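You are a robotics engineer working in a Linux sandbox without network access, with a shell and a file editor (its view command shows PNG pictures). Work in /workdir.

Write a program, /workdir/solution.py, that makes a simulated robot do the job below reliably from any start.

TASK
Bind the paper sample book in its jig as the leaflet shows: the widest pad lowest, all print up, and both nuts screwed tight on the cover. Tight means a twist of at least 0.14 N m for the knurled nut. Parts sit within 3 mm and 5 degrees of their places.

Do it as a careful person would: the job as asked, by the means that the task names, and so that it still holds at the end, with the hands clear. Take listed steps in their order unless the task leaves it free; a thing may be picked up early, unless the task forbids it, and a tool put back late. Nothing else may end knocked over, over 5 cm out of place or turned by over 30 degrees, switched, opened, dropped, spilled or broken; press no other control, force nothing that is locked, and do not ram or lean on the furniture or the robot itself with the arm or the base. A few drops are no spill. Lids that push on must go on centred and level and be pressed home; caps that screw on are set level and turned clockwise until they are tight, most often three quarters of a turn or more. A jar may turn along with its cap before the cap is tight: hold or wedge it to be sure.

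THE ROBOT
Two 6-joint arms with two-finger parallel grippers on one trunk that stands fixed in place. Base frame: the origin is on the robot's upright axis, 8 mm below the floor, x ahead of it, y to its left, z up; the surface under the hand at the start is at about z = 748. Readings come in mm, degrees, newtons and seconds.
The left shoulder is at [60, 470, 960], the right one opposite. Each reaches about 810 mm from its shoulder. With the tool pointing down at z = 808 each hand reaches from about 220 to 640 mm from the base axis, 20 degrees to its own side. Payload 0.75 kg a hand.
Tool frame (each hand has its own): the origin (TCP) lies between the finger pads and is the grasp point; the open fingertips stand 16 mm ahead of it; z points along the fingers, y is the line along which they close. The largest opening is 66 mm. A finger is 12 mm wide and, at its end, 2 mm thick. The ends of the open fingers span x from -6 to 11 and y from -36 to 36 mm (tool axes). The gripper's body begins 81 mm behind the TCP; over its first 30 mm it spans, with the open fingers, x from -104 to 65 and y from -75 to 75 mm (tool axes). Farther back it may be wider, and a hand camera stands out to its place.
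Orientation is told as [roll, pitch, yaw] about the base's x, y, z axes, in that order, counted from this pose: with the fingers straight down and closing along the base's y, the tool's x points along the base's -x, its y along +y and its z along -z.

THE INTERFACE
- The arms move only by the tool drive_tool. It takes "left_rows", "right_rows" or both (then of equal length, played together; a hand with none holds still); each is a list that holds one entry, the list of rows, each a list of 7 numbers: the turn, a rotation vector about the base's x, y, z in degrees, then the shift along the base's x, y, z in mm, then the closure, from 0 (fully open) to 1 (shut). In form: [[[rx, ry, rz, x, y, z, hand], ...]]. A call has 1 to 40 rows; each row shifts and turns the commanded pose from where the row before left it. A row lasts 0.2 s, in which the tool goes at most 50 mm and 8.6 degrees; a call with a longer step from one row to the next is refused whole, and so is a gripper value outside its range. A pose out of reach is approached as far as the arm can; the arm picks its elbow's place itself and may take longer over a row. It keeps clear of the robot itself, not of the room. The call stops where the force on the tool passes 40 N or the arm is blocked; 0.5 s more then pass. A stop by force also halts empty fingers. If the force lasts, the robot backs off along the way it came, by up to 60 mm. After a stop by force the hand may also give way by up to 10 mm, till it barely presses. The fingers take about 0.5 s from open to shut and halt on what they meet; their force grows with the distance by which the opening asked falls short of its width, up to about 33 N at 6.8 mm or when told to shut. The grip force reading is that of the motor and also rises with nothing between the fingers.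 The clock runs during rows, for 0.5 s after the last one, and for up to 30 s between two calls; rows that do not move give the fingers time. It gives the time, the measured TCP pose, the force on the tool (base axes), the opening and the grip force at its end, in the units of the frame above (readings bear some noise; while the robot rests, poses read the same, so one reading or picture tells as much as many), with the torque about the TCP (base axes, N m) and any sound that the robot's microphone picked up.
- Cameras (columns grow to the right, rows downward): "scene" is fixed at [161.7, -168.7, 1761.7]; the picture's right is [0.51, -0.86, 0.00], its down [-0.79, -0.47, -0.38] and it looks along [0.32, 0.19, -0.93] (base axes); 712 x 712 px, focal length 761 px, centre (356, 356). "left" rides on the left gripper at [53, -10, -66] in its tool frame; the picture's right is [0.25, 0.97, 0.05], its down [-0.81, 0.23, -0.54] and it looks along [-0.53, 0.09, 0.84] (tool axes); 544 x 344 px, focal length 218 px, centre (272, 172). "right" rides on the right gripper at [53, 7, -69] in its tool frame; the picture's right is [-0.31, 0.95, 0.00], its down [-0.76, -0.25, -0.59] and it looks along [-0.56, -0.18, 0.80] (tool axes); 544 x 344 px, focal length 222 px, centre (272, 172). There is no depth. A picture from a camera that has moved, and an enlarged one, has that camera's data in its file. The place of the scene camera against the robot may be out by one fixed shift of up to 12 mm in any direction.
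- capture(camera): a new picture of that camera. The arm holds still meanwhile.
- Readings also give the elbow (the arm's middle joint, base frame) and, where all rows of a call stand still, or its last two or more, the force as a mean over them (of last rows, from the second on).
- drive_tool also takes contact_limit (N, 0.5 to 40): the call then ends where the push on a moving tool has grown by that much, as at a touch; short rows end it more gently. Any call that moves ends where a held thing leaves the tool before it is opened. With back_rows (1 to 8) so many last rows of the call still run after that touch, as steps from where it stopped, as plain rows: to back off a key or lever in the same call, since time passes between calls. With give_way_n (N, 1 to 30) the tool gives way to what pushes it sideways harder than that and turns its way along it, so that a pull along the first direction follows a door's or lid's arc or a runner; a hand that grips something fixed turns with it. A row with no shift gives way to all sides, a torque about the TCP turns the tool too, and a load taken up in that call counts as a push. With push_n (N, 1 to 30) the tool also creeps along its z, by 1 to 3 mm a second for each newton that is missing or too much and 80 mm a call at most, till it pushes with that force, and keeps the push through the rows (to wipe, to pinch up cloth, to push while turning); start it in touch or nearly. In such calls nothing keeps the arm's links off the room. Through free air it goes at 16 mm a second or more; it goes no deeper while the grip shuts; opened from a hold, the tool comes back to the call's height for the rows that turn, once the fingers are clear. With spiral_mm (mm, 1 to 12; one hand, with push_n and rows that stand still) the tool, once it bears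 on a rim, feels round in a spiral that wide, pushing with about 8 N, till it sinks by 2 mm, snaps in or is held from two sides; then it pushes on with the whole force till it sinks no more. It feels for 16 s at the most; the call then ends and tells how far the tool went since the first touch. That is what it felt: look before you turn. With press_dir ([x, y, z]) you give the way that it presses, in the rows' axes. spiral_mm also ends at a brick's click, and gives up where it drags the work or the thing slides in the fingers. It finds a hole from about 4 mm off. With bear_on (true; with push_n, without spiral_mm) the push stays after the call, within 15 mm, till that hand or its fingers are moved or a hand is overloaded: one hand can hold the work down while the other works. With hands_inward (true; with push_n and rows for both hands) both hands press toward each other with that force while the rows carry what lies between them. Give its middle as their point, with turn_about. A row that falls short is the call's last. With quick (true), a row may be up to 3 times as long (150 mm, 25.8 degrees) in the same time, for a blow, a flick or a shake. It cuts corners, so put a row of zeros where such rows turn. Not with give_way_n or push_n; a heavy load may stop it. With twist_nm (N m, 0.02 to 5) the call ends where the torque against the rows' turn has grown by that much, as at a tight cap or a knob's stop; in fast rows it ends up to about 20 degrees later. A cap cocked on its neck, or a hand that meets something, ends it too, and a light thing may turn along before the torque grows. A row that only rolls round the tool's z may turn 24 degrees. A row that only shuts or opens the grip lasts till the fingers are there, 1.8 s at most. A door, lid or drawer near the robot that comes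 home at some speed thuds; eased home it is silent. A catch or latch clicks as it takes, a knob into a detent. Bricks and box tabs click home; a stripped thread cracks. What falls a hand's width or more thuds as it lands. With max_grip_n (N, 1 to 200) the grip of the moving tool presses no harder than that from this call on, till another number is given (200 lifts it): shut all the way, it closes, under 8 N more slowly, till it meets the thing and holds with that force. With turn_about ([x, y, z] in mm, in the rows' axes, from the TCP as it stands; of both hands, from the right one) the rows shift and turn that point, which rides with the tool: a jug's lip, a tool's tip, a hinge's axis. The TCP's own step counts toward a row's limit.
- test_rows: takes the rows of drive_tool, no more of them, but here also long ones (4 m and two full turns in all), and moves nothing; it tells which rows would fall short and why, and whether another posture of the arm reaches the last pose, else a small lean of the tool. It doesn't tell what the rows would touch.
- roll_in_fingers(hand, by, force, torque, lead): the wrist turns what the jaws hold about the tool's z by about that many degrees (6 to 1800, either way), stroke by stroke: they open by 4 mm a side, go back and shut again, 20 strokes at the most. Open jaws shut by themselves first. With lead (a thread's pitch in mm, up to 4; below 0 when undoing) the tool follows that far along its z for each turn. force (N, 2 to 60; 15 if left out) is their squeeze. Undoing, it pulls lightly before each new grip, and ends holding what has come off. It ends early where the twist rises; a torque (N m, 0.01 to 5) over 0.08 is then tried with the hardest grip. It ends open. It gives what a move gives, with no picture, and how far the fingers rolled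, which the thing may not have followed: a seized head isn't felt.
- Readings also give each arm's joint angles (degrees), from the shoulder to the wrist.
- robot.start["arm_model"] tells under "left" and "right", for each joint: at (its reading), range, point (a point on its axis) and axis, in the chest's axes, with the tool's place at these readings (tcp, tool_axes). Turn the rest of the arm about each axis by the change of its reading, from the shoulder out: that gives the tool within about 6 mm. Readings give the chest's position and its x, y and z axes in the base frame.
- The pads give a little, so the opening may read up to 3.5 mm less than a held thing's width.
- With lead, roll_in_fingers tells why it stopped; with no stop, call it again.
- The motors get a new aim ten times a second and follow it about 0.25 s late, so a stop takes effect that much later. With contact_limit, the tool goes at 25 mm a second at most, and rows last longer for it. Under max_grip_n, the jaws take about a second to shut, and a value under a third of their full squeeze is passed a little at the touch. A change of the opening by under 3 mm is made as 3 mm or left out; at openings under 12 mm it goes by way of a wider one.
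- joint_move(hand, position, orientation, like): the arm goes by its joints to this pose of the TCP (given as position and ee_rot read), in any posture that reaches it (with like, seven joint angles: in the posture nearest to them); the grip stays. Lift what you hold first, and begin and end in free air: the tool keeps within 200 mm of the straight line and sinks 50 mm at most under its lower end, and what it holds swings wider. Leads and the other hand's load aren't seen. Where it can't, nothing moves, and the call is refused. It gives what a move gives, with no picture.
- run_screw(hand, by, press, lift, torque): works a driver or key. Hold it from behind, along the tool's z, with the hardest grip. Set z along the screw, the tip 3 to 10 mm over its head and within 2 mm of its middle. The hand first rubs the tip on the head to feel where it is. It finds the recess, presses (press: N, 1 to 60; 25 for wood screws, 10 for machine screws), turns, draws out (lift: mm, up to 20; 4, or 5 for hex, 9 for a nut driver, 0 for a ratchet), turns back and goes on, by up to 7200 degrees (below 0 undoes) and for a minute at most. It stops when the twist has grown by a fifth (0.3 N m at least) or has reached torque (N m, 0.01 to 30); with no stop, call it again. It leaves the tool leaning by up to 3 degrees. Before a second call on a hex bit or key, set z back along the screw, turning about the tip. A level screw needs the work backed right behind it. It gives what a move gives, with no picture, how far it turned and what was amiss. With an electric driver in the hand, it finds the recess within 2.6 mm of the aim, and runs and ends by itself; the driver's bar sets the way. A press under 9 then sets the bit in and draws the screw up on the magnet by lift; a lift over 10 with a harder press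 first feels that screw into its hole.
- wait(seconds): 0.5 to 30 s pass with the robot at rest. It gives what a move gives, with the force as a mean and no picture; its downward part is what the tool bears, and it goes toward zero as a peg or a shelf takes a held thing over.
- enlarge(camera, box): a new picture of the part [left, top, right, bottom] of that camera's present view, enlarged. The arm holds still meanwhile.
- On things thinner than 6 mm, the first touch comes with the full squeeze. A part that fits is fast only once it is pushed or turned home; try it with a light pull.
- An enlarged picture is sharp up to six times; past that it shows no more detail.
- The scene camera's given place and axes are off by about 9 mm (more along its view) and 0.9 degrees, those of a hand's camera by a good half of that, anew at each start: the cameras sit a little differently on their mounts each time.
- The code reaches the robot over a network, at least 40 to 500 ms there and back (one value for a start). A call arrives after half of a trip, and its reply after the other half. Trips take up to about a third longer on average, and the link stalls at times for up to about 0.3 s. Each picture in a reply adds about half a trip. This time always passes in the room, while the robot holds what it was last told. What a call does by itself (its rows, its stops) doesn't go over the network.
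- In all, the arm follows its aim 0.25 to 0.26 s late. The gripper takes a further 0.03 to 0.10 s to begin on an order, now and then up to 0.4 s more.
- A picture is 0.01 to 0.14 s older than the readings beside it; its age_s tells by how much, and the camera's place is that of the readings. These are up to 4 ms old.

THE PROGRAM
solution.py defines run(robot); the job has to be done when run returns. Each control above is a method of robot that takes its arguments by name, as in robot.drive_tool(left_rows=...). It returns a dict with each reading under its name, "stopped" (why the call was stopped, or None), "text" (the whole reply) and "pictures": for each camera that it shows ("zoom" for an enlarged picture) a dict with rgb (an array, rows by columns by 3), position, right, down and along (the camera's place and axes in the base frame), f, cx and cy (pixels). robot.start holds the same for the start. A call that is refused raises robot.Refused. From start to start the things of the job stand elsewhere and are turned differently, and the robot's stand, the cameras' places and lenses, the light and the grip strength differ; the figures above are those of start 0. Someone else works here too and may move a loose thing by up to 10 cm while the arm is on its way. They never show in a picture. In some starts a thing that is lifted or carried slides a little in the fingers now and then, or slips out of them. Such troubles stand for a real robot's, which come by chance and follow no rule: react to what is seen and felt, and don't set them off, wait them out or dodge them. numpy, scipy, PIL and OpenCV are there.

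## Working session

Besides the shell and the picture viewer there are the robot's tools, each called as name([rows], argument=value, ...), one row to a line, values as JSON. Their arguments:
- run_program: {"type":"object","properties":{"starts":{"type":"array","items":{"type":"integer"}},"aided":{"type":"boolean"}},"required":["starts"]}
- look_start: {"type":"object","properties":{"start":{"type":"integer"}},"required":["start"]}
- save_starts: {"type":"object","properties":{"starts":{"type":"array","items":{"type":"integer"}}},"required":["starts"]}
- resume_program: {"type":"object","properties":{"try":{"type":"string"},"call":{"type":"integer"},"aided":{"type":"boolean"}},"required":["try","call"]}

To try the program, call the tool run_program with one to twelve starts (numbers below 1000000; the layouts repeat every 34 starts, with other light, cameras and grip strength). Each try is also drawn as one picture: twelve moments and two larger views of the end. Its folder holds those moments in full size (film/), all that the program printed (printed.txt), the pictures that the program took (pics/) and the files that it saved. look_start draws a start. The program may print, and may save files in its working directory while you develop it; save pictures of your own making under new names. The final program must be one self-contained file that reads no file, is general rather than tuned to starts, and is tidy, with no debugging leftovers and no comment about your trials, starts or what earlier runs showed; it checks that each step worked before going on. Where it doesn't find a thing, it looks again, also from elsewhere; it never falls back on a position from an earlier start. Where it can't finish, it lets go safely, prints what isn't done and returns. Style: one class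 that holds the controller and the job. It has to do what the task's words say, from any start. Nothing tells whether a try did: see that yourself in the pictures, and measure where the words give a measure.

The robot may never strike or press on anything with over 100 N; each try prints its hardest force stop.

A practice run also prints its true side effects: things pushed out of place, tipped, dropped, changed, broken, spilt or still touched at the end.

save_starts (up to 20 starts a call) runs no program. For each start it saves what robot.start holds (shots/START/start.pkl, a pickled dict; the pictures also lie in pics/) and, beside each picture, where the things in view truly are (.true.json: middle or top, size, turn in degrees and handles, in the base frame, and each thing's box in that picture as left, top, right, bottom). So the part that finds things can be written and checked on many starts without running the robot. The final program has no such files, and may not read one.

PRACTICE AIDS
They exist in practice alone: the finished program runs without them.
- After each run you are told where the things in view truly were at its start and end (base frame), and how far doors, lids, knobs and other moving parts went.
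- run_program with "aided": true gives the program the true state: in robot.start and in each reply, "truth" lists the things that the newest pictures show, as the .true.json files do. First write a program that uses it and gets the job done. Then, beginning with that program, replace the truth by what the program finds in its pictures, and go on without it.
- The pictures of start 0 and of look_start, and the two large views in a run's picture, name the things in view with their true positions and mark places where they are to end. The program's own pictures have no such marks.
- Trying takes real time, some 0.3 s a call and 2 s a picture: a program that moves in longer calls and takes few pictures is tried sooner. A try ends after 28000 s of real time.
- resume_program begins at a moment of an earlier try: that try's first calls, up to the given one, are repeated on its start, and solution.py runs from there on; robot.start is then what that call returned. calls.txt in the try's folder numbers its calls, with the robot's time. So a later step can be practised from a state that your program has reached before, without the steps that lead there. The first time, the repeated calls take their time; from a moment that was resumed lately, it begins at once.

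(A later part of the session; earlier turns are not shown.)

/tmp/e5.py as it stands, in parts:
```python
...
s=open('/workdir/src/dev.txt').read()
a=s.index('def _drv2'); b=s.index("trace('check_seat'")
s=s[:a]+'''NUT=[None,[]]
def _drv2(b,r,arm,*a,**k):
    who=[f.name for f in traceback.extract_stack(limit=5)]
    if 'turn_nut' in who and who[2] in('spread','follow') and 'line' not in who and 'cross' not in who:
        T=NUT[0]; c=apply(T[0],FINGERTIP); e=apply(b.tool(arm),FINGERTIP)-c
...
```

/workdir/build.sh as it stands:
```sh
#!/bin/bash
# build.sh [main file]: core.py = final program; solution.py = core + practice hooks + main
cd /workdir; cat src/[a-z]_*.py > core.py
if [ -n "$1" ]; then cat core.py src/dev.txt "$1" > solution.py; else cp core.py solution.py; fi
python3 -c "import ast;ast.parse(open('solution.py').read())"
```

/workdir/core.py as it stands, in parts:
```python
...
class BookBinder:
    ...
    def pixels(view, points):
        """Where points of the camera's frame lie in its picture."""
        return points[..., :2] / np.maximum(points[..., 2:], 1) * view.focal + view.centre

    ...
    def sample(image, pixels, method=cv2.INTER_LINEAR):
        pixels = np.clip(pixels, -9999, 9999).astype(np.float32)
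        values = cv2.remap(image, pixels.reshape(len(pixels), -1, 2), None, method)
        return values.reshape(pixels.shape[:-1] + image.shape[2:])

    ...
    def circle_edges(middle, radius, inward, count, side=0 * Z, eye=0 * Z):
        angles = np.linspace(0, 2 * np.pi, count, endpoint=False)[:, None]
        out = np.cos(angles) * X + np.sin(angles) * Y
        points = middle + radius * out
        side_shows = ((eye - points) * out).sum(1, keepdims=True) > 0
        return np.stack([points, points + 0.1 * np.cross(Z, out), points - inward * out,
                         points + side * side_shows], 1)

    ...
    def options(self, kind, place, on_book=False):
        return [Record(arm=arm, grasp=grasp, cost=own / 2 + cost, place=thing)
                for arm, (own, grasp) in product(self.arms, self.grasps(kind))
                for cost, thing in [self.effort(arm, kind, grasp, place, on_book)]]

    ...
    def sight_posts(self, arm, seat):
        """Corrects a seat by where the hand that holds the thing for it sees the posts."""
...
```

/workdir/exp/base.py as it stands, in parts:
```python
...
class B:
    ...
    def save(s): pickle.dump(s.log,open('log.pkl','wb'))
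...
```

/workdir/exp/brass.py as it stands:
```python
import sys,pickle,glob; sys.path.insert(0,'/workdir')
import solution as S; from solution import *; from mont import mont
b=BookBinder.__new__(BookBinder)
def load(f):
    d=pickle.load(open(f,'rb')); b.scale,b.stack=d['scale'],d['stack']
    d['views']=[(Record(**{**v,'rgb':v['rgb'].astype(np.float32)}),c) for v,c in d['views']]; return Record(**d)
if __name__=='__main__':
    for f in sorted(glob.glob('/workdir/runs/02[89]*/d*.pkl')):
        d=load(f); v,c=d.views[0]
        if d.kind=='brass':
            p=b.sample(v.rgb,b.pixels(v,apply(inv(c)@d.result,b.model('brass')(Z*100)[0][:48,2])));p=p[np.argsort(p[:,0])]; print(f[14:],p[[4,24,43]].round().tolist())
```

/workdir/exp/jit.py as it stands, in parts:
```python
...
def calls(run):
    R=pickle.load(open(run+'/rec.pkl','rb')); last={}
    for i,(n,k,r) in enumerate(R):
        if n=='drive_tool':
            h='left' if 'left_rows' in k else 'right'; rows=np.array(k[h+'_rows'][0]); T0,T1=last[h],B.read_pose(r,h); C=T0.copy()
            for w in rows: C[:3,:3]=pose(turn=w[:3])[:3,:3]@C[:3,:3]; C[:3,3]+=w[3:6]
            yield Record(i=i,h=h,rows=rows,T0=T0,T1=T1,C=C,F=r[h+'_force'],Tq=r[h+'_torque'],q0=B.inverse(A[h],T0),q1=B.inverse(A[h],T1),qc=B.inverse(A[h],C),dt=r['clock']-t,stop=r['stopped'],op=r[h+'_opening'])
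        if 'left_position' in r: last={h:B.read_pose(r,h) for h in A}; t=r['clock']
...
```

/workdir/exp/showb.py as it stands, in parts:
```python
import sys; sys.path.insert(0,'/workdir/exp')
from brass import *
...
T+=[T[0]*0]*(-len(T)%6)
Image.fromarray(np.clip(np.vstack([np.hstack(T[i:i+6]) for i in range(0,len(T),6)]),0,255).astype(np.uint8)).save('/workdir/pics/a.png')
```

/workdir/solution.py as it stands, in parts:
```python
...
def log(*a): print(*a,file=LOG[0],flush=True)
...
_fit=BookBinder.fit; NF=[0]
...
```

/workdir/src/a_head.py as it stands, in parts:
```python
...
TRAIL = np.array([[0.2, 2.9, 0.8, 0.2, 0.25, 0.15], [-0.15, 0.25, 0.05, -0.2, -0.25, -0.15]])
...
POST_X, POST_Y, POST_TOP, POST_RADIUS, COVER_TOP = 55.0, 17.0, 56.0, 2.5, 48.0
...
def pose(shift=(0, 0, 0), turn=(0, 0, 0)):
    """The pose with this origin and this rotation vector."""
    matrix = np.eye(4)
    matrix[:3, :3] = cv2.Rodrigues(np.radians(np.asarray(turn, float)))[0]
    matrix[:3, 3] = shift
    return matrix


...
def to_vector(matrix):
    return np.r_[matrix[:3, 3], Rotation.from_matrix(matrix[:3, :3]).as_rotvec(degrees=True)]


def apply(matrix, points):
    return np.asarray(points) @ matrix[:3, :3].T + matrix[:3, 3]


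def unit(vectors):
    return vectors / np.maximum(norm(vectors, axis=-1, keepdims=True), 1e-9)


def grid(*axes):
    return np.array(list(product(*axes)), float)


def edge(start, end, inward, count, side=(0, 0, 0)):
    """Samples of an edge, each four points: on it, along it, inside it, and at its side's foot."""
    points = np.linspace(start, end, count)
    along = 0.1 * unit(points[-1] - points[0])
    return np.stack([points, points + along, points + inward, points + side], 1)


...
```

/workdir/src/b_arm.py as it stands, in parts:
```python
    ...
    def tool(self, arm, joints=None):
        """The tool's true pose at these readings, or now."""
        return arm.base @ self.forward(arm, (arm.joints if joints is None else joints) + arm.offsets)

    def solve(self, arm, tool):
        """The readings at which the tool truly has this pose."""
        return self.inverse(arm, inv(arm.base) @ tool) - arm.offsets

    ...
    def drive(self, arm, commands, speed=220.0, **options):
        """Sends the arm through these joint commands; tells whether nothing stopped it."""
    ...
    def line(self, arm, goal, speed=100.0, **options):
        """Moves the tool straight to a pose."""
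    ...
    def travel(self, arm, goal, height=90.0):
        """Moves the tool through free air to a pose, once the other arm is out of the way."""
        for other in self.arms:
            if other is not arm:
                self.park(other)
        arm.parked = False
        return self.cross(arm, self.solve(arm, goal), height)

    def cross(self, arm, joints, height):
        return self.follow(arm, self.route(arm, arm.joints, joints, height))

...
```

```bash
cd /workdir && cat > exp/post2.py <<'E'
import sys; sys.path.insert(0,'/workdir/exp')
from brass import *
from PIL import Image
def new(eye,posts,R=1.7):
    groups=[]
    for tip in grid(posts,(POST_Y,),(POST_TOP,))*b.scale:
        ring=b.circle_edges(tip-0.8*Z,POST_RADIUS*b.scale,-3.5,24,-Z,eye)
        groups+=[b.circle_edges(tip,R*b.scale,0.8,20),ring[ring[:,3,2]==ring[:,0,2]]]
    return groups
T=[];rows=[]
for f in sorted(glob.glob('/workdir/runs/033_*/d*sight_posts.pkl')):
    d=load(f); posts=d.posts['posts']
    o=S._fit(b,partial(b.post_edges,posts=posts),d.guess,d.doubt,d.views,d.reaches)
    n=S._fit(b,partial(new,posts=posts),d.guess,d.doubt,d.views,(0.6,0.4),o.pose)
    tips=grid(posts,(POST_Y,),(POST_TOP,))*b.scale
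    print(f[18:-16],'%.2f %.2f'%(o.share,n.share),(apply(o.pose,tips)-apply(d.guess,tips))[:,:2].ravel().round(1),(apply(n.pose,tips)-apply(o.pose,tips))[:,:2].ravel().round(1))
    if o.share<.5 or n.share<.6:
      for (v,c),t in zip(d.views,tips):
        q=apply(inv(c)@d.guess,t); u=b.pixels(v,q); R=v.focal/q[2]*9
        im=np.clip(v.rgb*np.where(v.free>0,1,.5)[...,None],0,255).astype(np.uint8).copy()
        for P,col in((o.pose,(255,0,0)),(n.pose,(0,255,0))):
            for p in b.pixels(v,apply(inv(c)@P,b.circle_edges(t,1.7*b.scale,0,12)[:,0])): cv2.circle(im,(int(p[0]*16),int(p[1]*16)),14,col,-1,cv2.LINE_AA,4)
        im=cv2.resize(cv2.getRectSubPix(im,(int(2*R),int(2*R)),tuple(map(float,u))),(160,160),interpolation=cv2.INTER_CUBIC)
        cv2.putText(im,f[23:-16],(2,12),0,.4,(255,255,255)); T.append(im)
T+=[T[0]*0]*(-len(T)%8)
Image.fromarray(np.vstack([np.hstack(T[i:i+8]) for i in range(0,len(T),8)])).save('/workdir/pics/a.png')
E
python3 exp/post2.py
```

```text
start1/d0104 0.00 0.00 [0. 0. 0. 0.] [0. 0. 0. 0.]
start1/d0194 0.00 0.00 [0. 0. 0. 0.] [0. 0. 0. 0.]
start1/d0267 0.00 0.00 [ 0.  0. -0.  0.] [0. 0. 0. 0.]
start1/d0334 0.00 0.00 [0. 0. 0. 0.] [0. 0. 0. 0.]
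start1/d0397 1.00 0.47 [1.  0.6 1.2 0.6] [ 0.1 -0.2  0.1 -0.2]
start1/d0495 0.34 0.52 [ 0.1 -0.7] [-0.  0.]
start10/d0105 0.00 0.00 [ 0. -0.  0. -0.] [0. 0. 0. 0.]
start10/d0166 0.80 0.52 [1.4 0.6 1.  0.5] [-0.1 -0.1 -0.1 -0.1]
start10/d0247 0.00 0.00 [0. 0. 0. 0.] [0. 0. 0. 0.]
start10/d0306 0.92 0.41 [ 0.6 -0.6  0.6 -0.6] [ 0.1 -0.3  0.1 -0.3]
start10/d0368 0.00 0.00 [0. 0. 0. 0.] [0. 0. 0. 0.]
start10/d0420 0.86 0.43 [ 0.5 -0.4  0.4 -0.4] [ 0.1  0.  -0.1  0. ]
start10/d0495 0.55 0.21 [-0.2  0.6] [-0.  -0.1]
start11/d0127 0.00 0.00 [0. 0. 0. 0.] [0. 0. 0. 0.]
start11/d0195 0.20 0.22 [0.5 0.3 0.5 0.3] [-0.4  0.3 -0.5  0.3]
start11/d0300 0.00 0.00 [0. 0. 0. 0.] [0. 0. 0. 0.]
start11/d0353 0.19 0.12 [1.6 1.3 1.4 1.3] [ 0.1 -0.   0.  -0. ]
start11/d0423 0.00 0.00 [0. 0. 0. 0.] [0. 0. 0. 0.]
start11/d0468 0.55 0.52 [-0.3  0.7] [ 0.1 -0. ]
start12/d0135 0.00 0.00 [0. 0. 0. 0.] [0. 0. 0. 0.]
start12/d0201 0.00 0.00 [0. 0. 0. 0.] [0. 0. 0. 0.]
start12/d0289 0.00 0.00 [0. 0. 0. 0.] [0. 0. 0. 0.]
start12/d0378 0.00 0.00 [ 0. -0.  0. -0.] [0. 0. 0. 0.]
start12/d0463 0.00 0.00 [ 0. -0.  0. -0.] [0. 0. 0. 0.]
start12/d0511 0.55 0.27 [ 0. -1.] [ 0.2 -0.1]
start13/d0105 0.76 0.61 [ 0.2 -0.   0.1 -0. ] [-0. -0. -0. -0.]
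start13/d0215 0.00 0.00 [0. 0. 0. 0.] [0. 0. 0. 0.]
start13/d0314 0.00 0.00 [0. 0. 0. 0.] [0. 0. 0. 0.]
start13/d0398 0.00 0.00 [0. 0. 0. 0.] [0. 0. 0. 0.]
start13/d0448 0.00 0.00 [-0.  0. -0.  0.] [0. 0. 0. 0.]
start13/d0501 0.66 0.55 [1.2 0.6] [0.  0.1]
start14/d0157 0.00 0.00 [-0.  0. -0.  0.] [0. 0. 0. 0.]
start14/d0233 0.66 0.59 [ 1.2 -0.5  1.1 -0.6] [-0.1 -0.  -0.1 -0. ]
start14/d0302 0.00 0.00 [0. 0. 0. 0.] [0. 0. 0. 0.]
start14/d0413 0.00 0.00 [0. 0. 0. 0.] [0. 0. 0. 0.]
start14/d0511 0.00 0.00 [-0.  0. -0.  0.] [0. 0. 0. 0.]
start14/d0605 0.48 0.30 [ 0.2 -0.3] [-0.2 -0. ]
start14/d0683 0.54 0.44 [0.2 0.5] [-0.1 -0.4]
start16/d0105 0.00 0.00 [0. 0. 0. 0.] [0. 0. 0. 0.]
start16/d0171 0.00 0.00 [ 0. -0.  0. -0.] [0. 0. 0. 0.]
start16/d0230 0.00 0.00 [0. 0. 0. 0.] [0. 0. 0. 0.]
start16/d0323 0.00 0.00 [ 0. -0.  0. -0.] [0. 0. 0. 0.]
start16/d0409 1.00 0.62 [0.2 0.7 0.3 0.8] [ 0. -0.  0. -0.]
start16/d0454 0.62 0.64 [-0.3 -0.1] [-0.  0.]
start17/d0126 0.64 0.56 [0.2 0.4 0.1 0.4] [-0. -0. -0. -0.]
start17/d0194 0.00 0.00 [0. 0. 0. 0.] [0. 0. 0. 0.]
start17/d0294 0.00 0.00 [ 0. -0.  0.  0.] [0. 0. 0. 0.]
start17/d0346 0.00 0.00 [ 0. -0.  0. -0.] [0. 0. 0. 0.]
start17/d0380 0.00 0.00 [-0. -0. -0.  0.] [0. 0. 0. 0.]
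start17/d0429 1.00 0.62 [-0.4 -0.5 -0.6 -0.5] [ 0.1 -0.1  0.1 -0.1]
start17/d0484 0.54 0.59 [-0.5 -0.8] [-0.  -0.1]
start2/d0134 0.89 0.47 [-0.1 -0.3 -0.1 -0.3] [0.4 0.1 0.3 0.1]
start2/d0202 0.00 0.00 [0. 0. 0. 0.] [0. 0. 0. 0.]
start2/d0293 0.59 0.48 [-0.1 -0.9 -0.1 -0.9] [0.3 0.1 0.3 0.1]
start2/d0345 0.46 0.16 [1.4 0.2 1.2 0.2] [-0.  -0.1 -0.  -0.1]
start2/d0408 0.00 0.00 [-0.  0. -0.  0.] [0. 0. 0. 0.]
start2/d0473 0.52 0.39 [ 0.5 -0.8] [0.1 0. ]
start30/d0146 0.00 0.00 [0. 0. 0. 0.] [0. 0. 0. 0.]
start33/d0133 0.96 0.44 [ 0.5 -0.3  0.4 -0.3] [0.2 0.4 0.1 0.4]
start33/d0198 0.00 0.00 [0. 0. 0. 0.] [0. 0. 0. 0.]
start33/d0299 0.00 0.00 [0. 0. 0. 0.] [0. 0. 0. 0.]
start33/d0351 1.00 0.53 [-0.6  0.7 -0.4  0.7] [-0.  0. -0.  0.]
start33/d0421 0.00 0.00 [ 0. -0.  0. -0.] [0. 0. 0. 0.]
start33/d0497 0.62 0.58 [ 0.7 -0.3] [0. 0.]
start4/d0104 0.57 0.53 [ 0.5 -0.   0.5 -0. ] [-0.  -0.1 -0.  -0.1]
start4/d0259 0.00 0.00 [0. 0. 0. 0.] [0. 0. 0. 0.]
start4/d0318 0.00 0.00 [0. 0. 0. 0.] [0. 0. 0. 0.]
start4/d0415 0.00 0.00 [ 0. -0.  0.  0.] [0. 0. 0. 0.]
start4/d0473 0.00 0.00 [0. 0. 0. 0.] [0. 0. 0. 0.]
start4/d0546 0.59 0.52 [ 0.8 -0.5] [-0.  -0.1]
```

View /workdir/pics/a.png

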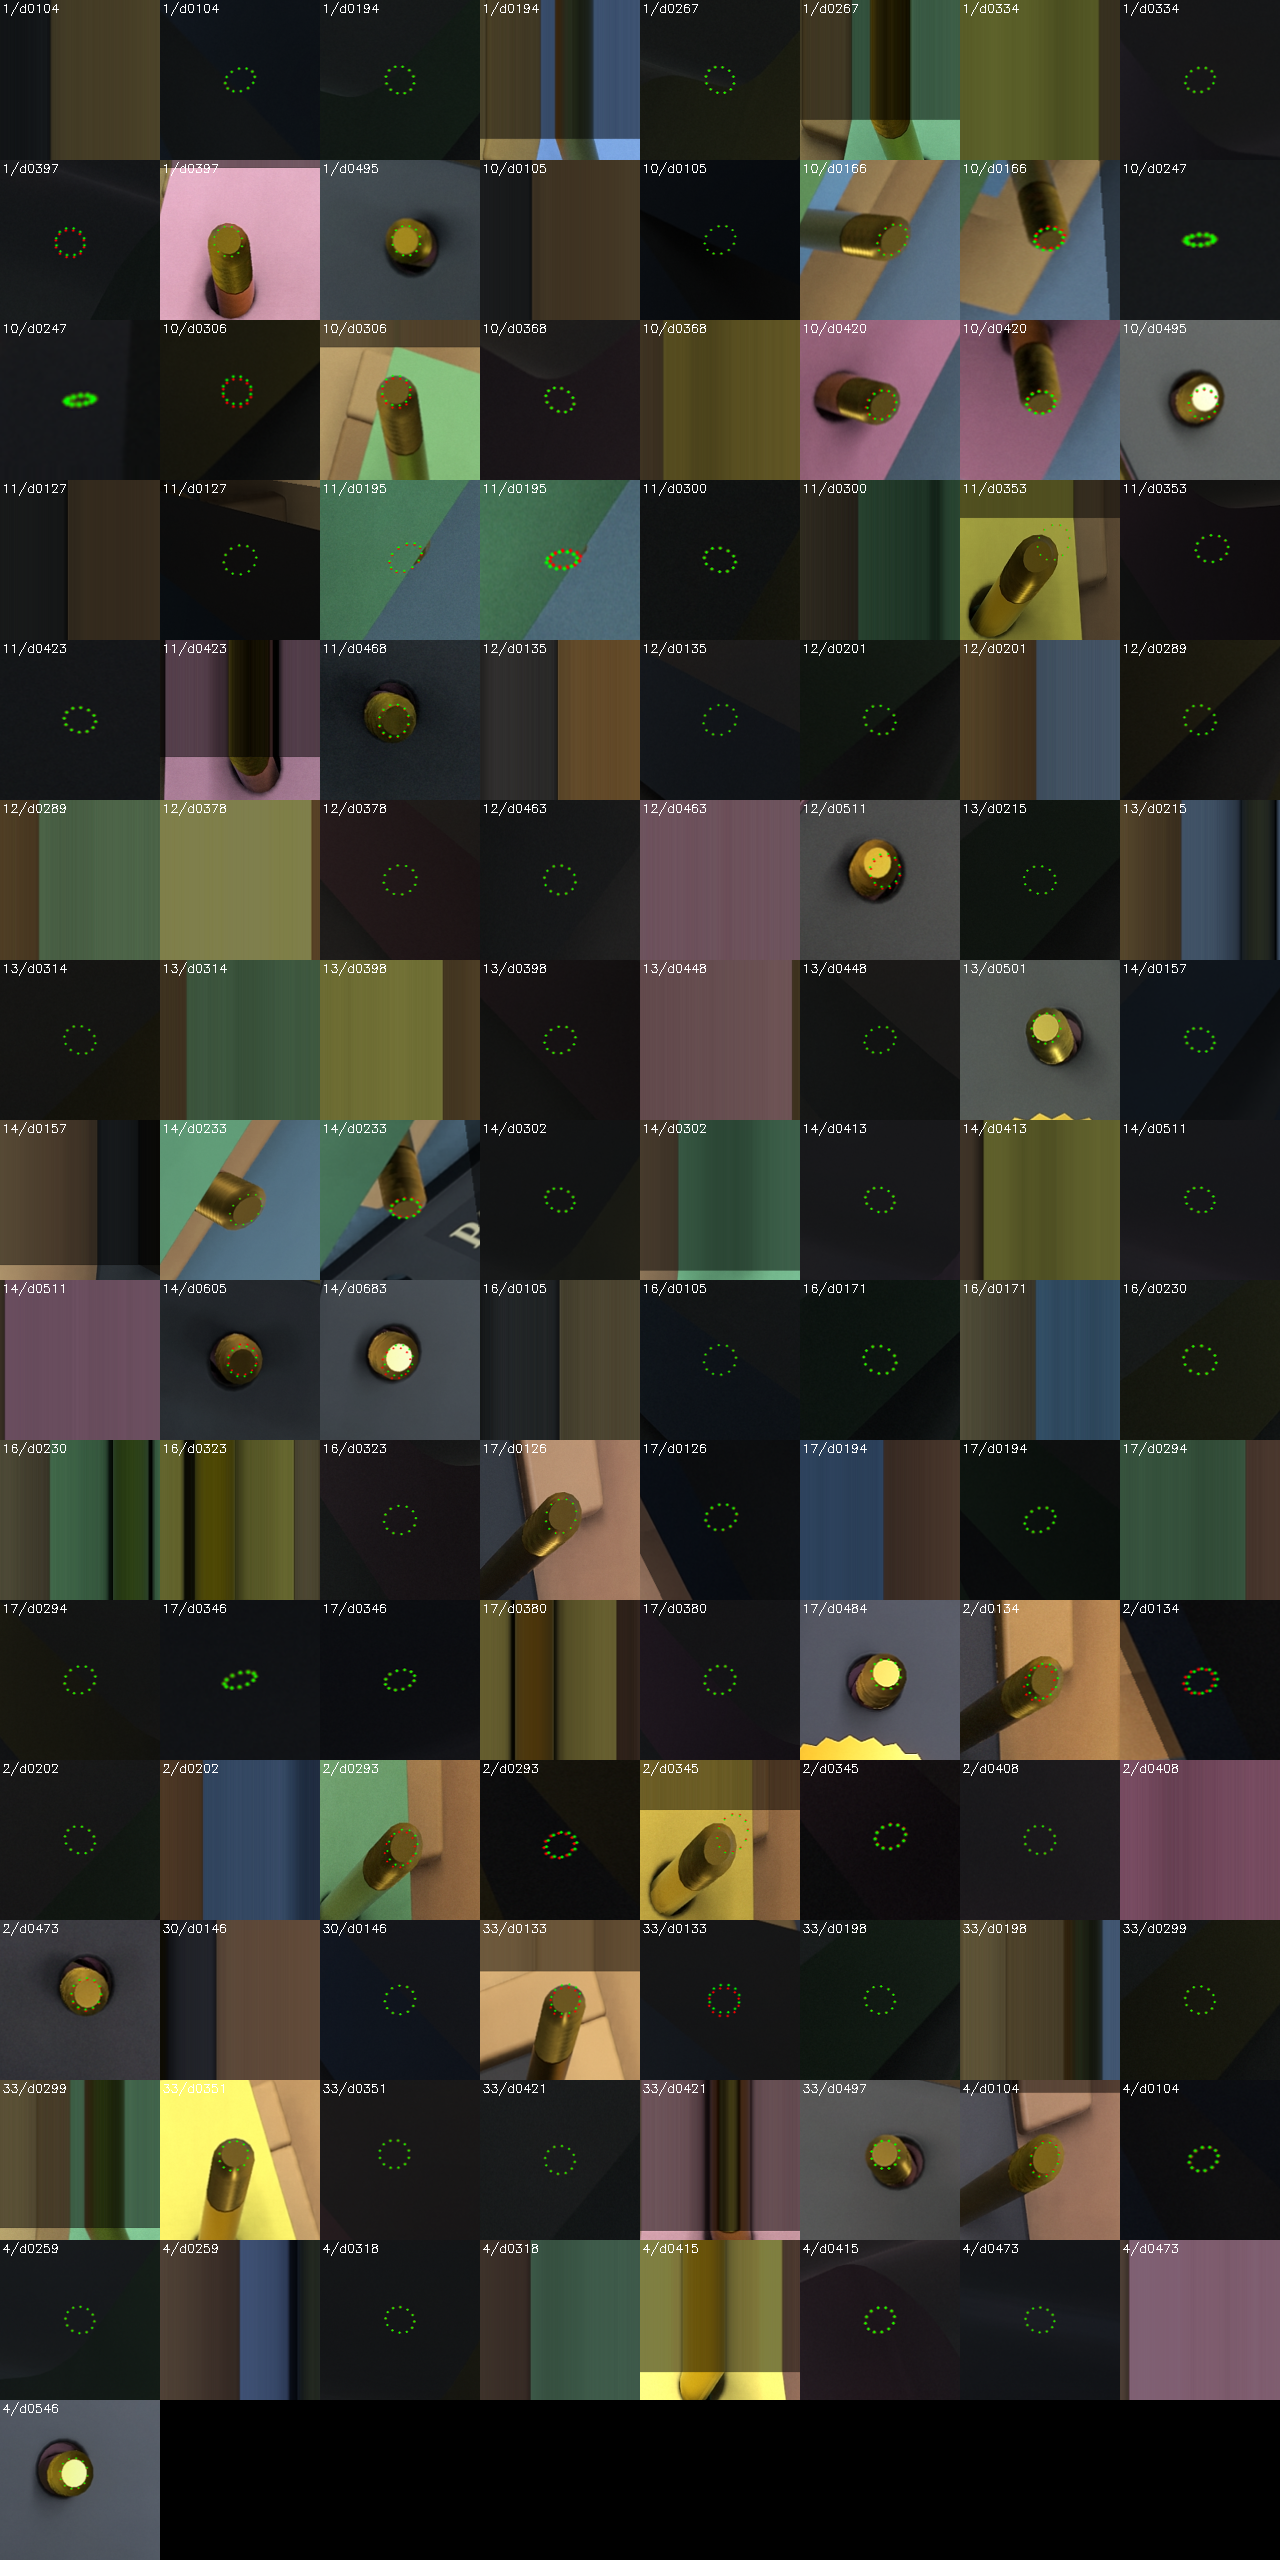

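```bash
cd /workdir && cat > exp/post3.py <<'E'
import sys; sys.path.insert(0,'/workdir/exp')
from brass import *
from PIL import Image
def spot_post(self,view,local,TIP=1.5):
    eye=inv(local)[:3,3]; radius=POST_RADIUS*self.scale
    neck=Z*(TIP-POST_RADIUS)*self.scale
    ring=self.circle_edges(neck,radius,0.25,24)
    across=unit(np.cross(Z,eye))
    edges=np.vstack([self.circle_edges(0*Z,TIP*self.scale,0.25,24),ring[ring[:,0,:2]@eye[:2]<0]]+[edge(neck+radius*side,radius*side-7*Z,-0.25*side,6) for side in (-across,across)])
    steps=np.arange(-3,3.01,0.1); shifts=grid(steps,steps,(0,))
    inner,outer=(self.sample(view.rgb,self.pixels(view,apply(local,shifts[:,None]+points))) for points in (edges[:,2],2*edges[:,0]-edges[:,2]))
    score=np.log(4+norm(inner-outer,axis=2)).mean(1)
    k=score.argmax(); far=norm(shifts-shifts[k],axis=1)>0.7
    return shifts[k],score[k],score[k]-score[far].max(),score[k]-np.median(score)
T=[];tot={}
for f in sorted(glob.glob('/workdir/runs/03[0-3]_*/d*sight_posts.pkl')):
    d=load(f); posts=d.posts['posts']
    tips=grid(posts,(POST_Y,),(POST_TOP,))*b.scale
    for (v,c),t in zip(d.views,tips):
        local=inv(c)@d.guess@pose(t)
        if not b.sample(v.free,b.pixels(v,apply(local,grid((-3,3),(-3,3),(0,)))),0).all(): continue
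        for R in (1.3,1.4,1.5,1.6,1.7): tot[R]=tot.get(R,0)+spot_post(b,v,local,R)[1]
        sh,sc,mg,md=spot_post(b,v,local)
        q=local[:3,3]; u=b.pixels(v,q); R=v.focal/q[2]*7
        im=np.clip(v.rgb,0,255).astype(np.uint8).copy()
        for p in b.pixels(v,apply(local,b.circle_edges(sh,1.5*b.scale,0,10)[:,0])): cv2.circle(im,(int(p[0]*16),int(p[1]*16)),14,(255,0,0),-1,cv2.LINE_AA,4)
        im=cv2.resize(cv2.getRectSubPix(im,(int(2*R),int(2*R)),tuple(map(float,u))),(130,130),interpolation=cv2.INTER_CUBIC)
        cv2.putText(im,'%.1f %.2f %.2f'%(sc,mg,md),(2,12),0,.4,(255,255,255)); T.append(im)
print(tot,len(T))
T+=[T[0]*0]*(-len(T)%10)
Image.fromarray(np.vstack([np.hstack(T[i:i+10]) for i in range(0,len(T),10)])).save('/workdir/pics/a.png')
E
python3 exp/post3.py
```

```text
{1.3: np.float32(179.34448), 1.4: np.float32(184.70612), 1.5: np.float32(185.44363), 1.6: np.float32(184.83678), 1.7: np.float32(182.08337)} 43
```

View /workdir/pics/a.png

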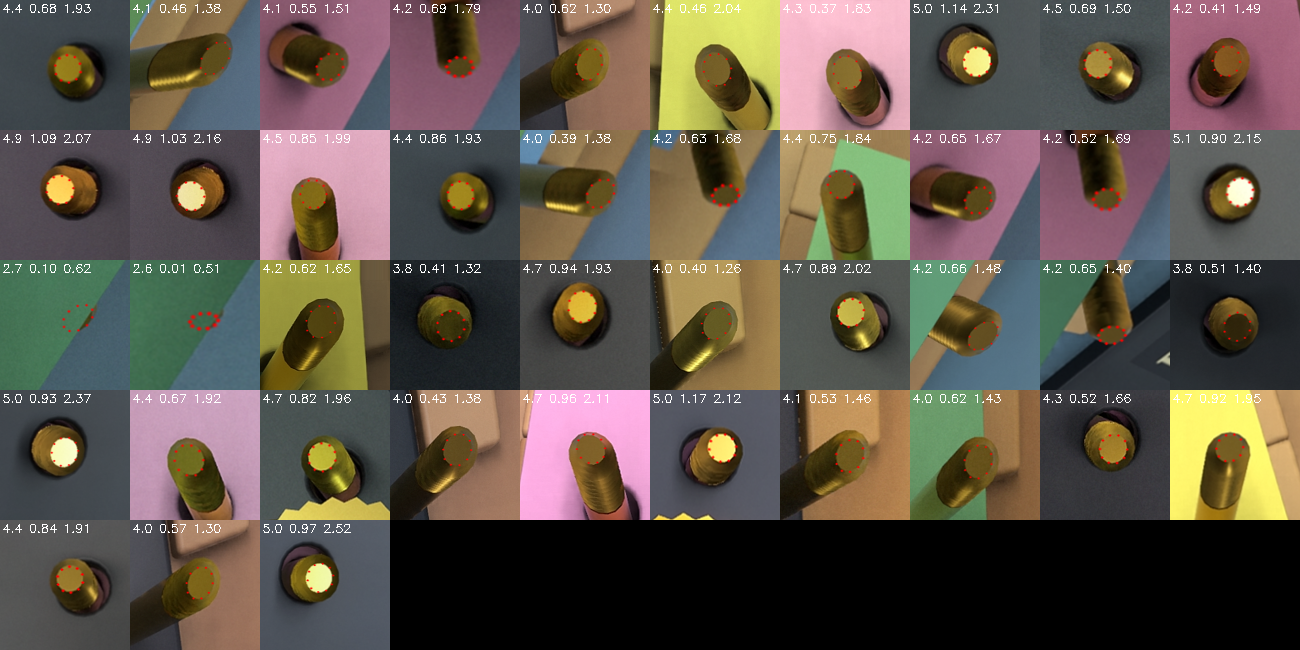

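```bash
cd /workdir && cat exp/jit.py exp/jit2.py; cat > exp/jit3.py <<'E'
import glob,numpy as np
np.set_printoptions(precision=2,suppress=True)
S=[]
for d in glob.glob('/workdir/runs/033_*'):
    cur=[]
    for l in open(d+'/log.txt'):
        if 'holes' not in l: continue
        H=np.array(l[l.rfind('[')+1:l.rfind(']')].split(),float).reshape(-1,3)
        if len(H)<2: continue
        h=np.r_[H.mean(0),(H[1,1]-H[0,1])/2]
        if 'follow' in l:
            if len(cur)>3 and cur[0][2]>8: S.append(np.array(cur))
            cur=[h]
        elif H[:,2].min()>1: cur.append(h)
print(len(S))
for k in range(7):
    A=np.array([s[k] for s in S if len(s)>k]); print(k,len(A),'mean',A.mean(0),'sd',A.std(0))
A=np.array([np.r_[s[k-1,:2],s[k,:2],s[k+1,:2]] for s in S for k in range(2,len(s)-1)])
for ax in (0,1):
    c=np.linalg.lstsq(A[:,[ax,2+ax]],A[:,4+ax],rcond=None)[0]; print(c,A[:,4+ax].std(),(A[:,4+ax]-A[:,[ax,2+ax]]@c).std())
r0,r1=np.hypot(*A[:,2:4].T),np.hypot(*A[:,4:].T)
for a,b in((0,.6),(.6,1),(1,1.5),(1.5,2.2),(2.2,9)): m=(r0>a)&(r0<b); print(a,b,m.sum(),(r1[m]<1.2).mean(),np.median(r1[m]))
E
python3 exp/jit3.py
```

```text
import sys,glob,pickle; sys.path.insert(0,'/workdir')
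from core import *
np.set_printoptions(precision=2,suppress=True,linewidth=200)
B=BookBinder; A={n:Record(name=n,side=s,shoulder=np.array([60.,-470*s,960])) for n,s in(('left',-1),('right',1))}
def calls(run):
    R=pickle.load(open(run+'/rec.pkl','rb')); last={}
    for i,(n,k,r) in enumerate(R):
        if n=='drive_tool':
            h='left' if 'left_rows' in k else 'right'; rows=np.array(k[h+'_rows'][0]); T0,T1=last[h],B.read_pose(r,h); C=T0.copy()
            for w in rows: C[:3,:3]=pose(turn=w[:3])[:3,:3]@C[:3,:3]; C[:3,3]+=w[3:6]
            yield Record(i=i,h=h,rows=rows,T0=T0,T1=T1,C=C,F=r[h+'_force'],Tq=r[h+'_torque'],q0=B.inverse(A[h],T0),q1=B.inverse(A[h],T1),qc=B.inverse(A[h],C),dt=r['clock']-t,stop=r['stopped'],op=r[h+'_opening'])
        if 'left_position' in r: last={h:B.read_pose(r,h) for h in A}; t=r['clock']
if __name__=='__main__':
    for c in calls('runs/033_start1'):
        if 497<c.i<503 or 508<c.i<516: print(c.i,'dq cmd',c.qc-c.q0,'got',c.q1-c.q0,'err xyz',(c.T1-c.C)[:3,3],'dt %.1f'%c.dt)
    S=[c for r in glob.glob('runs/03[03]_*') for c in calls(r) if len(c.rows)==3 and -5.5<c.rows[0,5]<-1 and c.F[2]<3]
    E=np.array([c.q1-c.qc for c in S]); print(len(S),'joint sd',E.std(0),'mad',1.48*np.median(np.abs(E),0)); print(np.corrcoef(E.T))
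    def rad(c):
        u=unit((c.T0[:3,3]-A[c.h].shoulder)*[1,1,0]); M=np.array([u,np.cross(Z,u),Z]); return np.r_[M@(c.T1-c.C)[:3,3],M@to_vector(c.T1@inv(c.C))[3:]]
    P=np.array([rad(c) for c in S]); el=np.array([c.q0[2] for c in S])
    for lo,hi in((20,40),(40,50),(50,70),(70,170)):
        m=(el>lo)&(el<hi); print(lo,hi,m.sum(),'sd',P[m].std(0),'mad',1.48*np.median(np.abs(P[m]),0))
from jit import *
f=np.arange(0.2,12,0.002); tot=np.zeros((6,len(f))); n=0
for r in glob.glob('runs/033_*'):
    C=list(calls(r))
    for h in A:
        Q=np.array([c.q1 for c in C if c.h==h and len(c.rows)>2]); n+=1
        for j in range(6):
            q=Q[np.r_[True,np.abs(np.diff(Q[:,j]))>2],j]; tot[j]+=np.abs(np.exp(2j*np.pi*np.outer(f,q)).sum(1))**2/len(q)
for j in range(6): k=tot[j].argmax(); print(j+1,'period %.3f power %.1f'%(1/f[k],tot[j,k]/n))
for r in glob.glob('runs/033_*'):
    R=pickle.load(open(r+'/rec.pkl','rb'))
    for c in calls(r):
        t=R[c.i][2]['text']
        if "robot's body" in t:
            P=apply(c.T1,BODY); k=norm(P[:,:2],axis=1).argmin(); d=norm((P-A[c.h].shoulder)[:,:2],axis=1); k2=d.argmin()
            print(r[-7:],c.i,c.h[0],len(c.rows),t[t.find('(row'):][:8],t[t.find('short by')+9:][:22],c.T1[:3,3].round(),c.q1.round(),P[k].round(),P[k2].round())
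        if c.stop and 'left the tool' in c.stop: print('  DROP',r[-7:],c.i,len(c.rows),c.stop[:18],c.T0[:3,3].round(),c.T1[:3,3].round())
74
0 74 mean [ 0.02 -0.21 13.28  0.03] sd [1.42 1.21 1.89 0.15]
1 74 mean [ 0.01  0.27 10.61  0.02] sd [1.19 1.07 2.12 0.14]
2 74 mean [ 0.04  0.76  8.13 -0.03] sd [1.01 1.02 2.39 0.15]
3 74 mean [-0.19  1.16  5.91 -0.01] sd [0.93 1.13 2.48 0.15]
4 57 mean [0.07 1.23 4.12 0.  ] sd [0.89 1.04 1.83 0.15]
5 26 mean [0.13 1.02 2.79 0.01] sd [0.81 0.97 1.83 0.13]
6 7 mean [ 0.18  0.84  2.91 -0.02] sd [1.01 0.63 1.89 0.17]
[-0.13  0.48] 0.9155388554157279 0.8262127116486876
[-0.23  0.94] 1.0625214289417952 0.9561320075133649
0 0.6 30 0.8333333333333334 0.566646413081359
0.6 1 25 0.48 1.2212391248236358
1 1.5 30 0.5 1.2199673336952863
1.5 2.2 46 0.21739130434782608 1.7377257432136757
2.2 9 34 0.08823529411764706 2.0110740288072044
```

```bash
cd /workdir && cat > exp/jit4.py <<'E'
from jit import *
S=[]
for r in glob.glob('runs/03[03]_*'):
    cur=[]
    for c in calls(r):
        if len(c.rows)==3 and -4<c.rows[0,5]<-1.5 and c.F[2]<3.5 and c.T1[2,3]>815 and c.op<58 and (not cur or cur[-1].i==c.i-1): cur.append(c)
        else:
            if len(cur)>3 and cur[0].T0[2,3]>825: S.append(cur)
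            cur=[]
print(len(S))
def rad(c,A_,B_):
    u=unit((c.T0[:3,3]-A[c.h].shoulder)*[1,1,0]); M=np.array([u,np.cross(Z,u)*A[c.h].side,Z]); return np.r_[M@(A_-B_)[:3,3],(M@to_vector(A_@inv(B_))[3:])*A[c.h].side]
for k in range(6):
    C=[s[k] for s in S if len(s)>k]
    print(k,len(C),'cmd',np.mean([c.qc-c.q0 for c in C],0),'got',np.mean([c.q1-c.q0 for c in C],0),'task cmd',np.mean([rad(c,c.C,c.T0) for c in C],0)[[0,1,2,4]],'got',np.mean([rad(c,c.T1,c.T0) for c in C],0)[[0,1,2,4]])
for s in S[3:40:6]:
    print(s[0].q0.round())
    for c in s[:5]: print('  ',c.qc-c.q0,c.q1-c.q0,rad(c,c.C,c.T0)[:3],rad(c,c.T1,c.T0)[:3])
E
PYTHONPATH=$PYTHONPATH:exp python3 exp/jit4.py
```

```text
122
0 122 cmd [ 0.02  0.29  0.04  0.05 -0.35 -0.07] got [-0.01  0.32 -0.13  0.04 -0.13 -0.07] task cmd [ 0.32  0.16 -3.   -0.03] got [ 0.36 -0.08 -2.46  0.04]
1 122 cmd [ 0.02  0.23  0.16  0.05 -0.43 -0.08] got [-0.01  0.24  0.04  0.04 -0.35 -0.06] task cmd [ 0.15  0.2  -3.   -0.05] got [ 0.46 -0.1  -2.4  -0.08]
2 122 cmd [ 0.03  0.21  0.2   0.05 -0.4  -0.08] got [ 0.01  0.18  0.13  0.04 -0.41 -0.08] task cmd [-0.08  0.24 -3.01 -0.01] got [ 0.35 -0.03 -2.3  -0.12]
3 122 cmd [ 0.02  0.22  0.18  0.05 -0.33 -0.07] got [ 0.    0.19  0.17  0.07 -0.41 -0.11] task cmd [-0.26  0.25 -3.01  0.05] got [ 0.11  0.04 -2.56 -0.07]
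4 104 cmd [ 0.02  0.23  0.14  0.04 -0.27 -0.06] got [ 0.02  0.17  0.13  0.03 -0.28 -0.04] task cmd [-0.32  0.23 -3.01  0.09] got [-0.08  0.17 -2.28  0.01]
5 65 cmd [ 0.01  0.24  0.13  0.03 -0.28 -0.07] got [ 0.01  0.17  0.16  0.03 -0.36 -0.06] task cmd [-0.24  0.13 -3.01  0.07] got [ 0.01  0.06 -2.43 -0.03]
[ 39.  52.  52.  20.  58. 129.]
   [ 0.08  0.14  0.36  0.08 -0.72 -0.21] [ 0.03  0.31 -0.1  -0.1  -0.04  0.11] [ 0.45  0.56 -2.99] [-0.14 -0.   -2.9 ]
   [ 0.06  0.09  0.49  0.16 -0.87 -0.33] [ 0.03 -0.04  0.51  0.51 -1.46 -0.64] [ 0.51  0.54 -2.97] [ 2.75  0.51 -0.8 ]
   [ 0.05  0.14  0.25 -0.07 -0.19 -0.04] [-0.01  0.1   0.34 -0.06 -0.43 -0.11] [-0.87  0.3  -3.03] [-0.42 -0.57 -2.9 ]
   [ 0.05  0.21  0.15  0.   -0.14 -0.06] [-0.    0.34  0.01 -0.15  0.08 -0.03] [-0.65  0.57 -3.02] [-1.13 -0.29 -4.  ]
   [ 0.06  0.2   0.22  0.13 -0.41 -0.14] [ 0.12  0.09  0.17  0.05 -0.24 -0.09] [-0.08  0.71 -3.  ] [-0.15  1.27 -1.7 ]
[ 44.  55.  50.  23.  59. 125.]
   [-0.02  0.27  0.1   0.16 -0.49 -0.28] [-0.04  0.61 -0.37  0.13  0.05 -0.26] [ 0.61 -0.23 -2.99] [ 0.14 -0.01 -4.3 ]
   [-0.01  0.15  0.36  0.15 -0.75 -0.25] [ 0.01  0.18 -0.12  0.01 -0.42 -0.02] [ 0.57 -0.25 -3.  ] [ 1.46 -0.35 -0.9 ]
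   [-0.01  0.09  0.44  0.16 -0.6  -0.26] [-0.01 -0.01  0.18  0.11 -0.61 -0.04] [-0.17 -0.08 -3.01] [ 1.24 -0.4  -0.4 ]
   [-0.    0.11  0.36  0.12 -0.32 -0.25] [ 0.04  0.    0.7   0.06 -0.6  -0.23] [-0.8   0.12 -3.02] [-1.18  0.32 -3.7 ]
   [-0.03  0.27  0.07  0.13 -0.21 -0.23] [-0.2   0.38 -0.05  0.56 -0.05 -0.68] [-0.19 -0.06 -3.  ] [-0.21 -0.69 -3.2 ]
[ 43.  55.  52.  29.  55. 120.]
   [-0.05  0.44 -0.29  0.09  0.05 -0.16] [-0.06  0.66 -0.11 -0.01  0.23 -0.08] [ 0.21 -0.34 -2.99] [-1.73 -0.28 -6.8 ]
   [-0.02  0.41 -0.15  0.22 -0.41 -0.33] [-0.02  0.8  -0.85  0.27 -0.12 -0.41] [ 1.13 -0.23 -2.98] [ 2.48  0.   -3.1 ]
   [-0.01  0.16  0.3   0.14 -0.5  -0.22] [ 0.01 -0.03  0.27  0.09 -0.39 -0.23] [-0.09 -0.25 -3.02] [ 0.14 -0.01 -0.9 ]
   [-0.02  0.21  0.18  0.12 -0.35 -0.14] [-0.18  0.18  0.    0.33 -0.19 -0.08] [-0.17 -0.25 -3.02] [ 0.38 -1.38 -1.4 ]
   [ 0.07  0.18  0.2  -0.02 -0.33 -0.15] [ 0.01  0.15  0.23  0.23 -0.61 -0.28] [-0.36  0.44 -3.03] [ 0.64  0.02 -2.3 ]
[  50.   57.   43.   -5.   68. -150.]
   [-0.03  0.28 -0.    0.16 -0.09 -0.12] [-0.03  0.24 -0.41  0.08  0.48 -0.06] [-0.33  0.18 -2.96] [-0.43 -0.11 -0.5 ]
   [-0.02  0.17  0.23  0.12 -0.37 -0.08] [ 0.01 -0.03  0.07 -0.06 -0.13  0.03] [-0.12  0.23 -2.98] [ 0.21 -0.08  0.  ]
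   [-0.02  0.18  0.21  0.15 -0.31 -0.1 ] [-0.12  0.03  0.09  0.44 -0.44 -0.66] [-0.24  0.27 -2.97] [ 1.01  0.22 -0.6 ]
   [ 0.04  0.18  0.19 -0.07 -0.13  0.24] [ 0.02  0.12  0.4   0.02 -0.66  0.04] [-0.76  0.17 -2.98] [ 0.23  0.34 -3.2 ]
   [ 0.03  0.23  0.09 -0.1  -0.01  0.24] [ 0.01 -0.2   0.69 -0.02 -0.5   0.05] [-0.87 -0.02 -2.97] [-0.85  0.05 -1.6 ]
[  49.   62.   31.   -0.   77. -154.]
   [ 0.02  0.27  0.02 -0.04 -0.15  0.11] [-0.   -0.09  0.15  0.04  0.11  0.3 ] [-0.18  0.1  -2.99] [-0.77  0.12  0.  ]
   [ 0.02  0.31 -0.04 -0.06 -0.22 -0.04] [-0.08  0.08 -0.03  0.11 -0.31 -0.12] [ 0.18  0.04 -3.  ] [ 1.03 -0.56 -0.5 ]
   [ 0.06  0.27  0.02 -0.11 -0.1   0.02] [ 0.01 -0.07  0.24 -0.05 -0.26  0.02] [-0.34  0.32 -3.  ] [ 0.14 -0.01 -0.5 ]
   [ 0.06  0.31 -0.06 -0.09 -0.02  0.01] [ 0.05  0.46 -0.35 -0.36  0.07  0.04] [-0.43  0.32 -2.99] [ 0.03 -0.64 -3.  ]
   [ 0.03  0.15  0.26  0.09 -0.27  0.  ] [ 0.03  0.29 -0.04  0.06  0.06 -0.06] [-0.43  0.63 -2.98] [-0.75  0.54 -3.  ]
[ 42.  53.  52.  18.  65. 120.]
   [ 0.01  0.13  0.38  0.17 -0.74 -0.28] [-0.11  0.19  0.13  0.23 -0.2  -0.38] [ 0.51  0.24 -2.99] [-0.23 -0.49 -2.4 ]
   [ 0.06  0.13  0.37  0.08 -0.78 -0.14] [ 0.03  0.23 -0.02 -0.04 -0.52 -0.02] [ 0.62  0.48 -2.99] [ 1.27 -0.19 -2.1 ]
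   [ 0.05  0.09  0.43  0.11 -0.64 -0.18] [-0.07  0.16  0.06  0.29 -0.61 -0.35] [-0.03  0.56 -3.  ] [ 1.54 -0.34 -1.4 ]
   [ 0.09  0.07  0.44 -0.01 -0.42 -0.03] [ 0.03  0.05  0.77  0.02 -0.97 -0.21] [-0.81  0.74 -3.01] [-0.5  -0.05 -4.4 ]
[ 50.  48.  59.   1.  72. -39.]
   [ 0.05  0.13  0.36 -0.02 -0.37  0.15] [-0.05  0.16  0.49  0.03 -0.36 -0.07] [-0.8   0.44 -3.02] [-1.52 -0.36 -4.  ]
   [ 0.08  0.2   0.22 -0.04 -0.44  0.18] [ 0.04  0.1   0.4  -0.07 -0.43  0.05] [-0.03  0.61 -3.  ] [-0.77  0.14 -3.  ]
   [ 0.06  0.26  0.09 -0.   -0.42  0.15] [ 0.    0.03  0.27  0.05 -0.52 -0.02] [ 0.36  0.54 -2.99] [ 0.37  0.18 -1.6 ]
   [ 0.06  0.31  0.   -0.03 -0.27  0.17] [ 0.12  0.39 -0.06 -0.05  0.02  0.63] [ 0.17  0.45 -3.01] [-0.69  0.98 -3.5 ]
   [-0.    0.26  0.11 -0.01 -0.49 -0.15] [ 0.05  0.16  0.06 -0.06 -0.01  0.27] [ 0.52 -0.05 -2.99] [-0.68  0.35 -1.9 ]
```

```bash
cd /workdir && cat > exp/m7.py <<'E'
RESUME=('030_start5',436)
def main(b):
    rng=np.random.default_rng(0)
    seat=b.jig@pose(80*Z)
    opts=[o for o in b.options('pink',seat,True) if o.cost<np.inf]
    R={}
    for arm in b.arms:
        mine=[o for o in opts if o.arm is arm]
        if not mine: continue
        o=min(mine,key=lambda o:o.cost); goal0=seat@o.grasp
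        b.travel(arm,pose(30*Z)@goal0); log(arm.name,arm.joints)
        for trial in range(9):
            for name,gain,gate,ki in (('A',.5,9,0),('B',.85,9,0),('C',.6,.7,0),('D',.9,.7,0),('E',.6,.7,.2),('F',.6,9,.2)):
                goal=pose((*rng.uniform(-3,3,2),0))@goal0
                b.line(arm,pose(24*Z)@goal); b.line(arm,pose(15*Z)@goal)
                E=[(b.tool(arm)-goal)[:3,3]]; waits=0; I=np.zeros(6)
                while E[-1][2]>0 and len(E)<25:
                    h=E[-1][2]; down=3
                    if h<6 and norm(E[-1][:2])>gate+0.05*waits and waits<8: down=0; waits+=1
                    here,ahead=(b.solve(arm,pose(Z*l)@goal) for l in (h,h-down))
                    command=arm.command+ahead-here+gain*(here-arm.joints)+ki*I; I=0.8*I+np.clip(here-arm.joints,-.4,.4)
                    if ahead[1]>here[1]: command[1]=max(command[1],min(ahead[1],arm.joints[1]+0.3)-3*TRAIL[1,1])
                    b.drive(arm,[command]); E.append((b.tool(arm)-goal)[:3,3])
                t=E[-2][2]/(E[-2][2]-E[-1][2]); e=(1-t)*E[-2]+t*E[-1]
                R.setdefault(name,[]).append((*e[:2],len(E)))
                if trial<2: log(name,*['%.1f,%.1f,%.1f'%tuple(x) for x in E])
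    for k,v in R.items():
        v=np.array(v); print(k,'mean',v.mean(0),'r',np.sort(norm(v[:,:2],axis=1)).round(1))
E
./build.sh exp/m7.py
```

```text
(no output)
```

resume_program(try="030_start5", call=436, aided=true)

```text
start 5: the program ran to its end; ended at 1924 s after 898 calls; force stops 0; side effects: none; picture: runs/035_start5/film.png
truly, at the start (base frame, mm): sample pad middle [485.0, -271.0, 761.0], turned -140.0 degrees; sample pad middle [392.0, 320.0, 761.0], turned 86.0 degrees; sample pad middle [522.0, 293.0, 758.0], turned -159.0 degrees; sample pad middle [370.0, 100.0, 749.0], turned 79.0 degrees; front cover middle [552.0, 157.0, 750.0], turned 92.0 degrees; knurled nut middle [292.0, -151.0, 751.0], turned 17.0 degrees; knurled nut middle [491.0, -81.0, 751.0], turned -35.0 degrees; back board middle [482.0, 94.0, 780.0], turned -92.0 degrees; paper rest middle [488.0, -209.0, 750.0], turned -116.0 degrees; paper rest middle [475.0, 376.0, 750.0], turned -94.0 degrees
truly, at the end (base frame, mm): sample pad middle [482.0, 93.0, 761.0], turned -92.0 degrees; sample pad middle [485.0, 93.0, 771.0], turned -92.0 degrees; sample pad middle [488.0, 92.0, 780.0], turned -92.0 degrees; sample pad middle [491.0, 92.0, 790.0], turned -92.0 degrees; front cover middle [494.0, 93.0, 797.0], turned -92.0 degrees; knurled nut middle [292.0, -151.0, 751.0], turned 17.0 degrees; knurled nut middle [491.0, -81.0, 751.0], turned -35.0 degrees; back board middle [482.0, 93.0, 779.0], turned -92.0 degrees; leaflet middle [738.0, 67.0, 878.0], turned -91.0 degrees; paper rest middle [488.0, -209.0, 750.0], turned -116.0 degrees; paper rest middle [475.0, 376.0, 750.0], turned -94.0 degrees; rocket fin middle [388.0, 739.0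, 774.0], turned -138.0 degrees; rocket fin middle [353.0, 778.0, 774.0], turned -138.0 degrees
A mean [-0.02  0.15  6.67] r [0.2 0.3 0.3 0.4 0.4 0.4 0.5 0.6 0.7 0.8 0.9 0.9 0.9 1.  1.  1.2 1.4 1.6]
B mean [-0.06  0.13  6.  ] r [0.1 0.1 0.2 0.3 0.3 0.3 0.4 0.4 0.7 0.7 0.7 0.8 1.  1.2 1.3 1.3 1.5 2. ]
C mean [ 0.21 -0.13  8.56] r [0.1 0.2 0.4 0.4 0.5 0.5 0.5 0.6 0.6 0.7 0.7 0.7 0.8 1.  1.2 1.2 1.3 1.8]
D mean [ 0.02 -0.03  7.44] r [0.1 0.3 0.4 0.5 0.6 0.7 0.8 0.8 0.8 0.8 0.9 1.  1.1 1.1 1.1 1.4 1.8 2. ]
E mean [ 0.14 -0.05  8.83] r [0.1 0.4 0.5 0.5 0.5 0.5 0.5 0.6 0.7 0.8 0.8 1.  1.2 1.3 1.4 1.5 1.5 1.7]
F mean [ 0.62 -0.08  6.22] r [0.5 0.5 0.6 0.7 0.8 0.8 0.9 0.9 1.  1.1 1.2 1.4 1.5 1.7 1.7 2.1 2.2 2.8]
```

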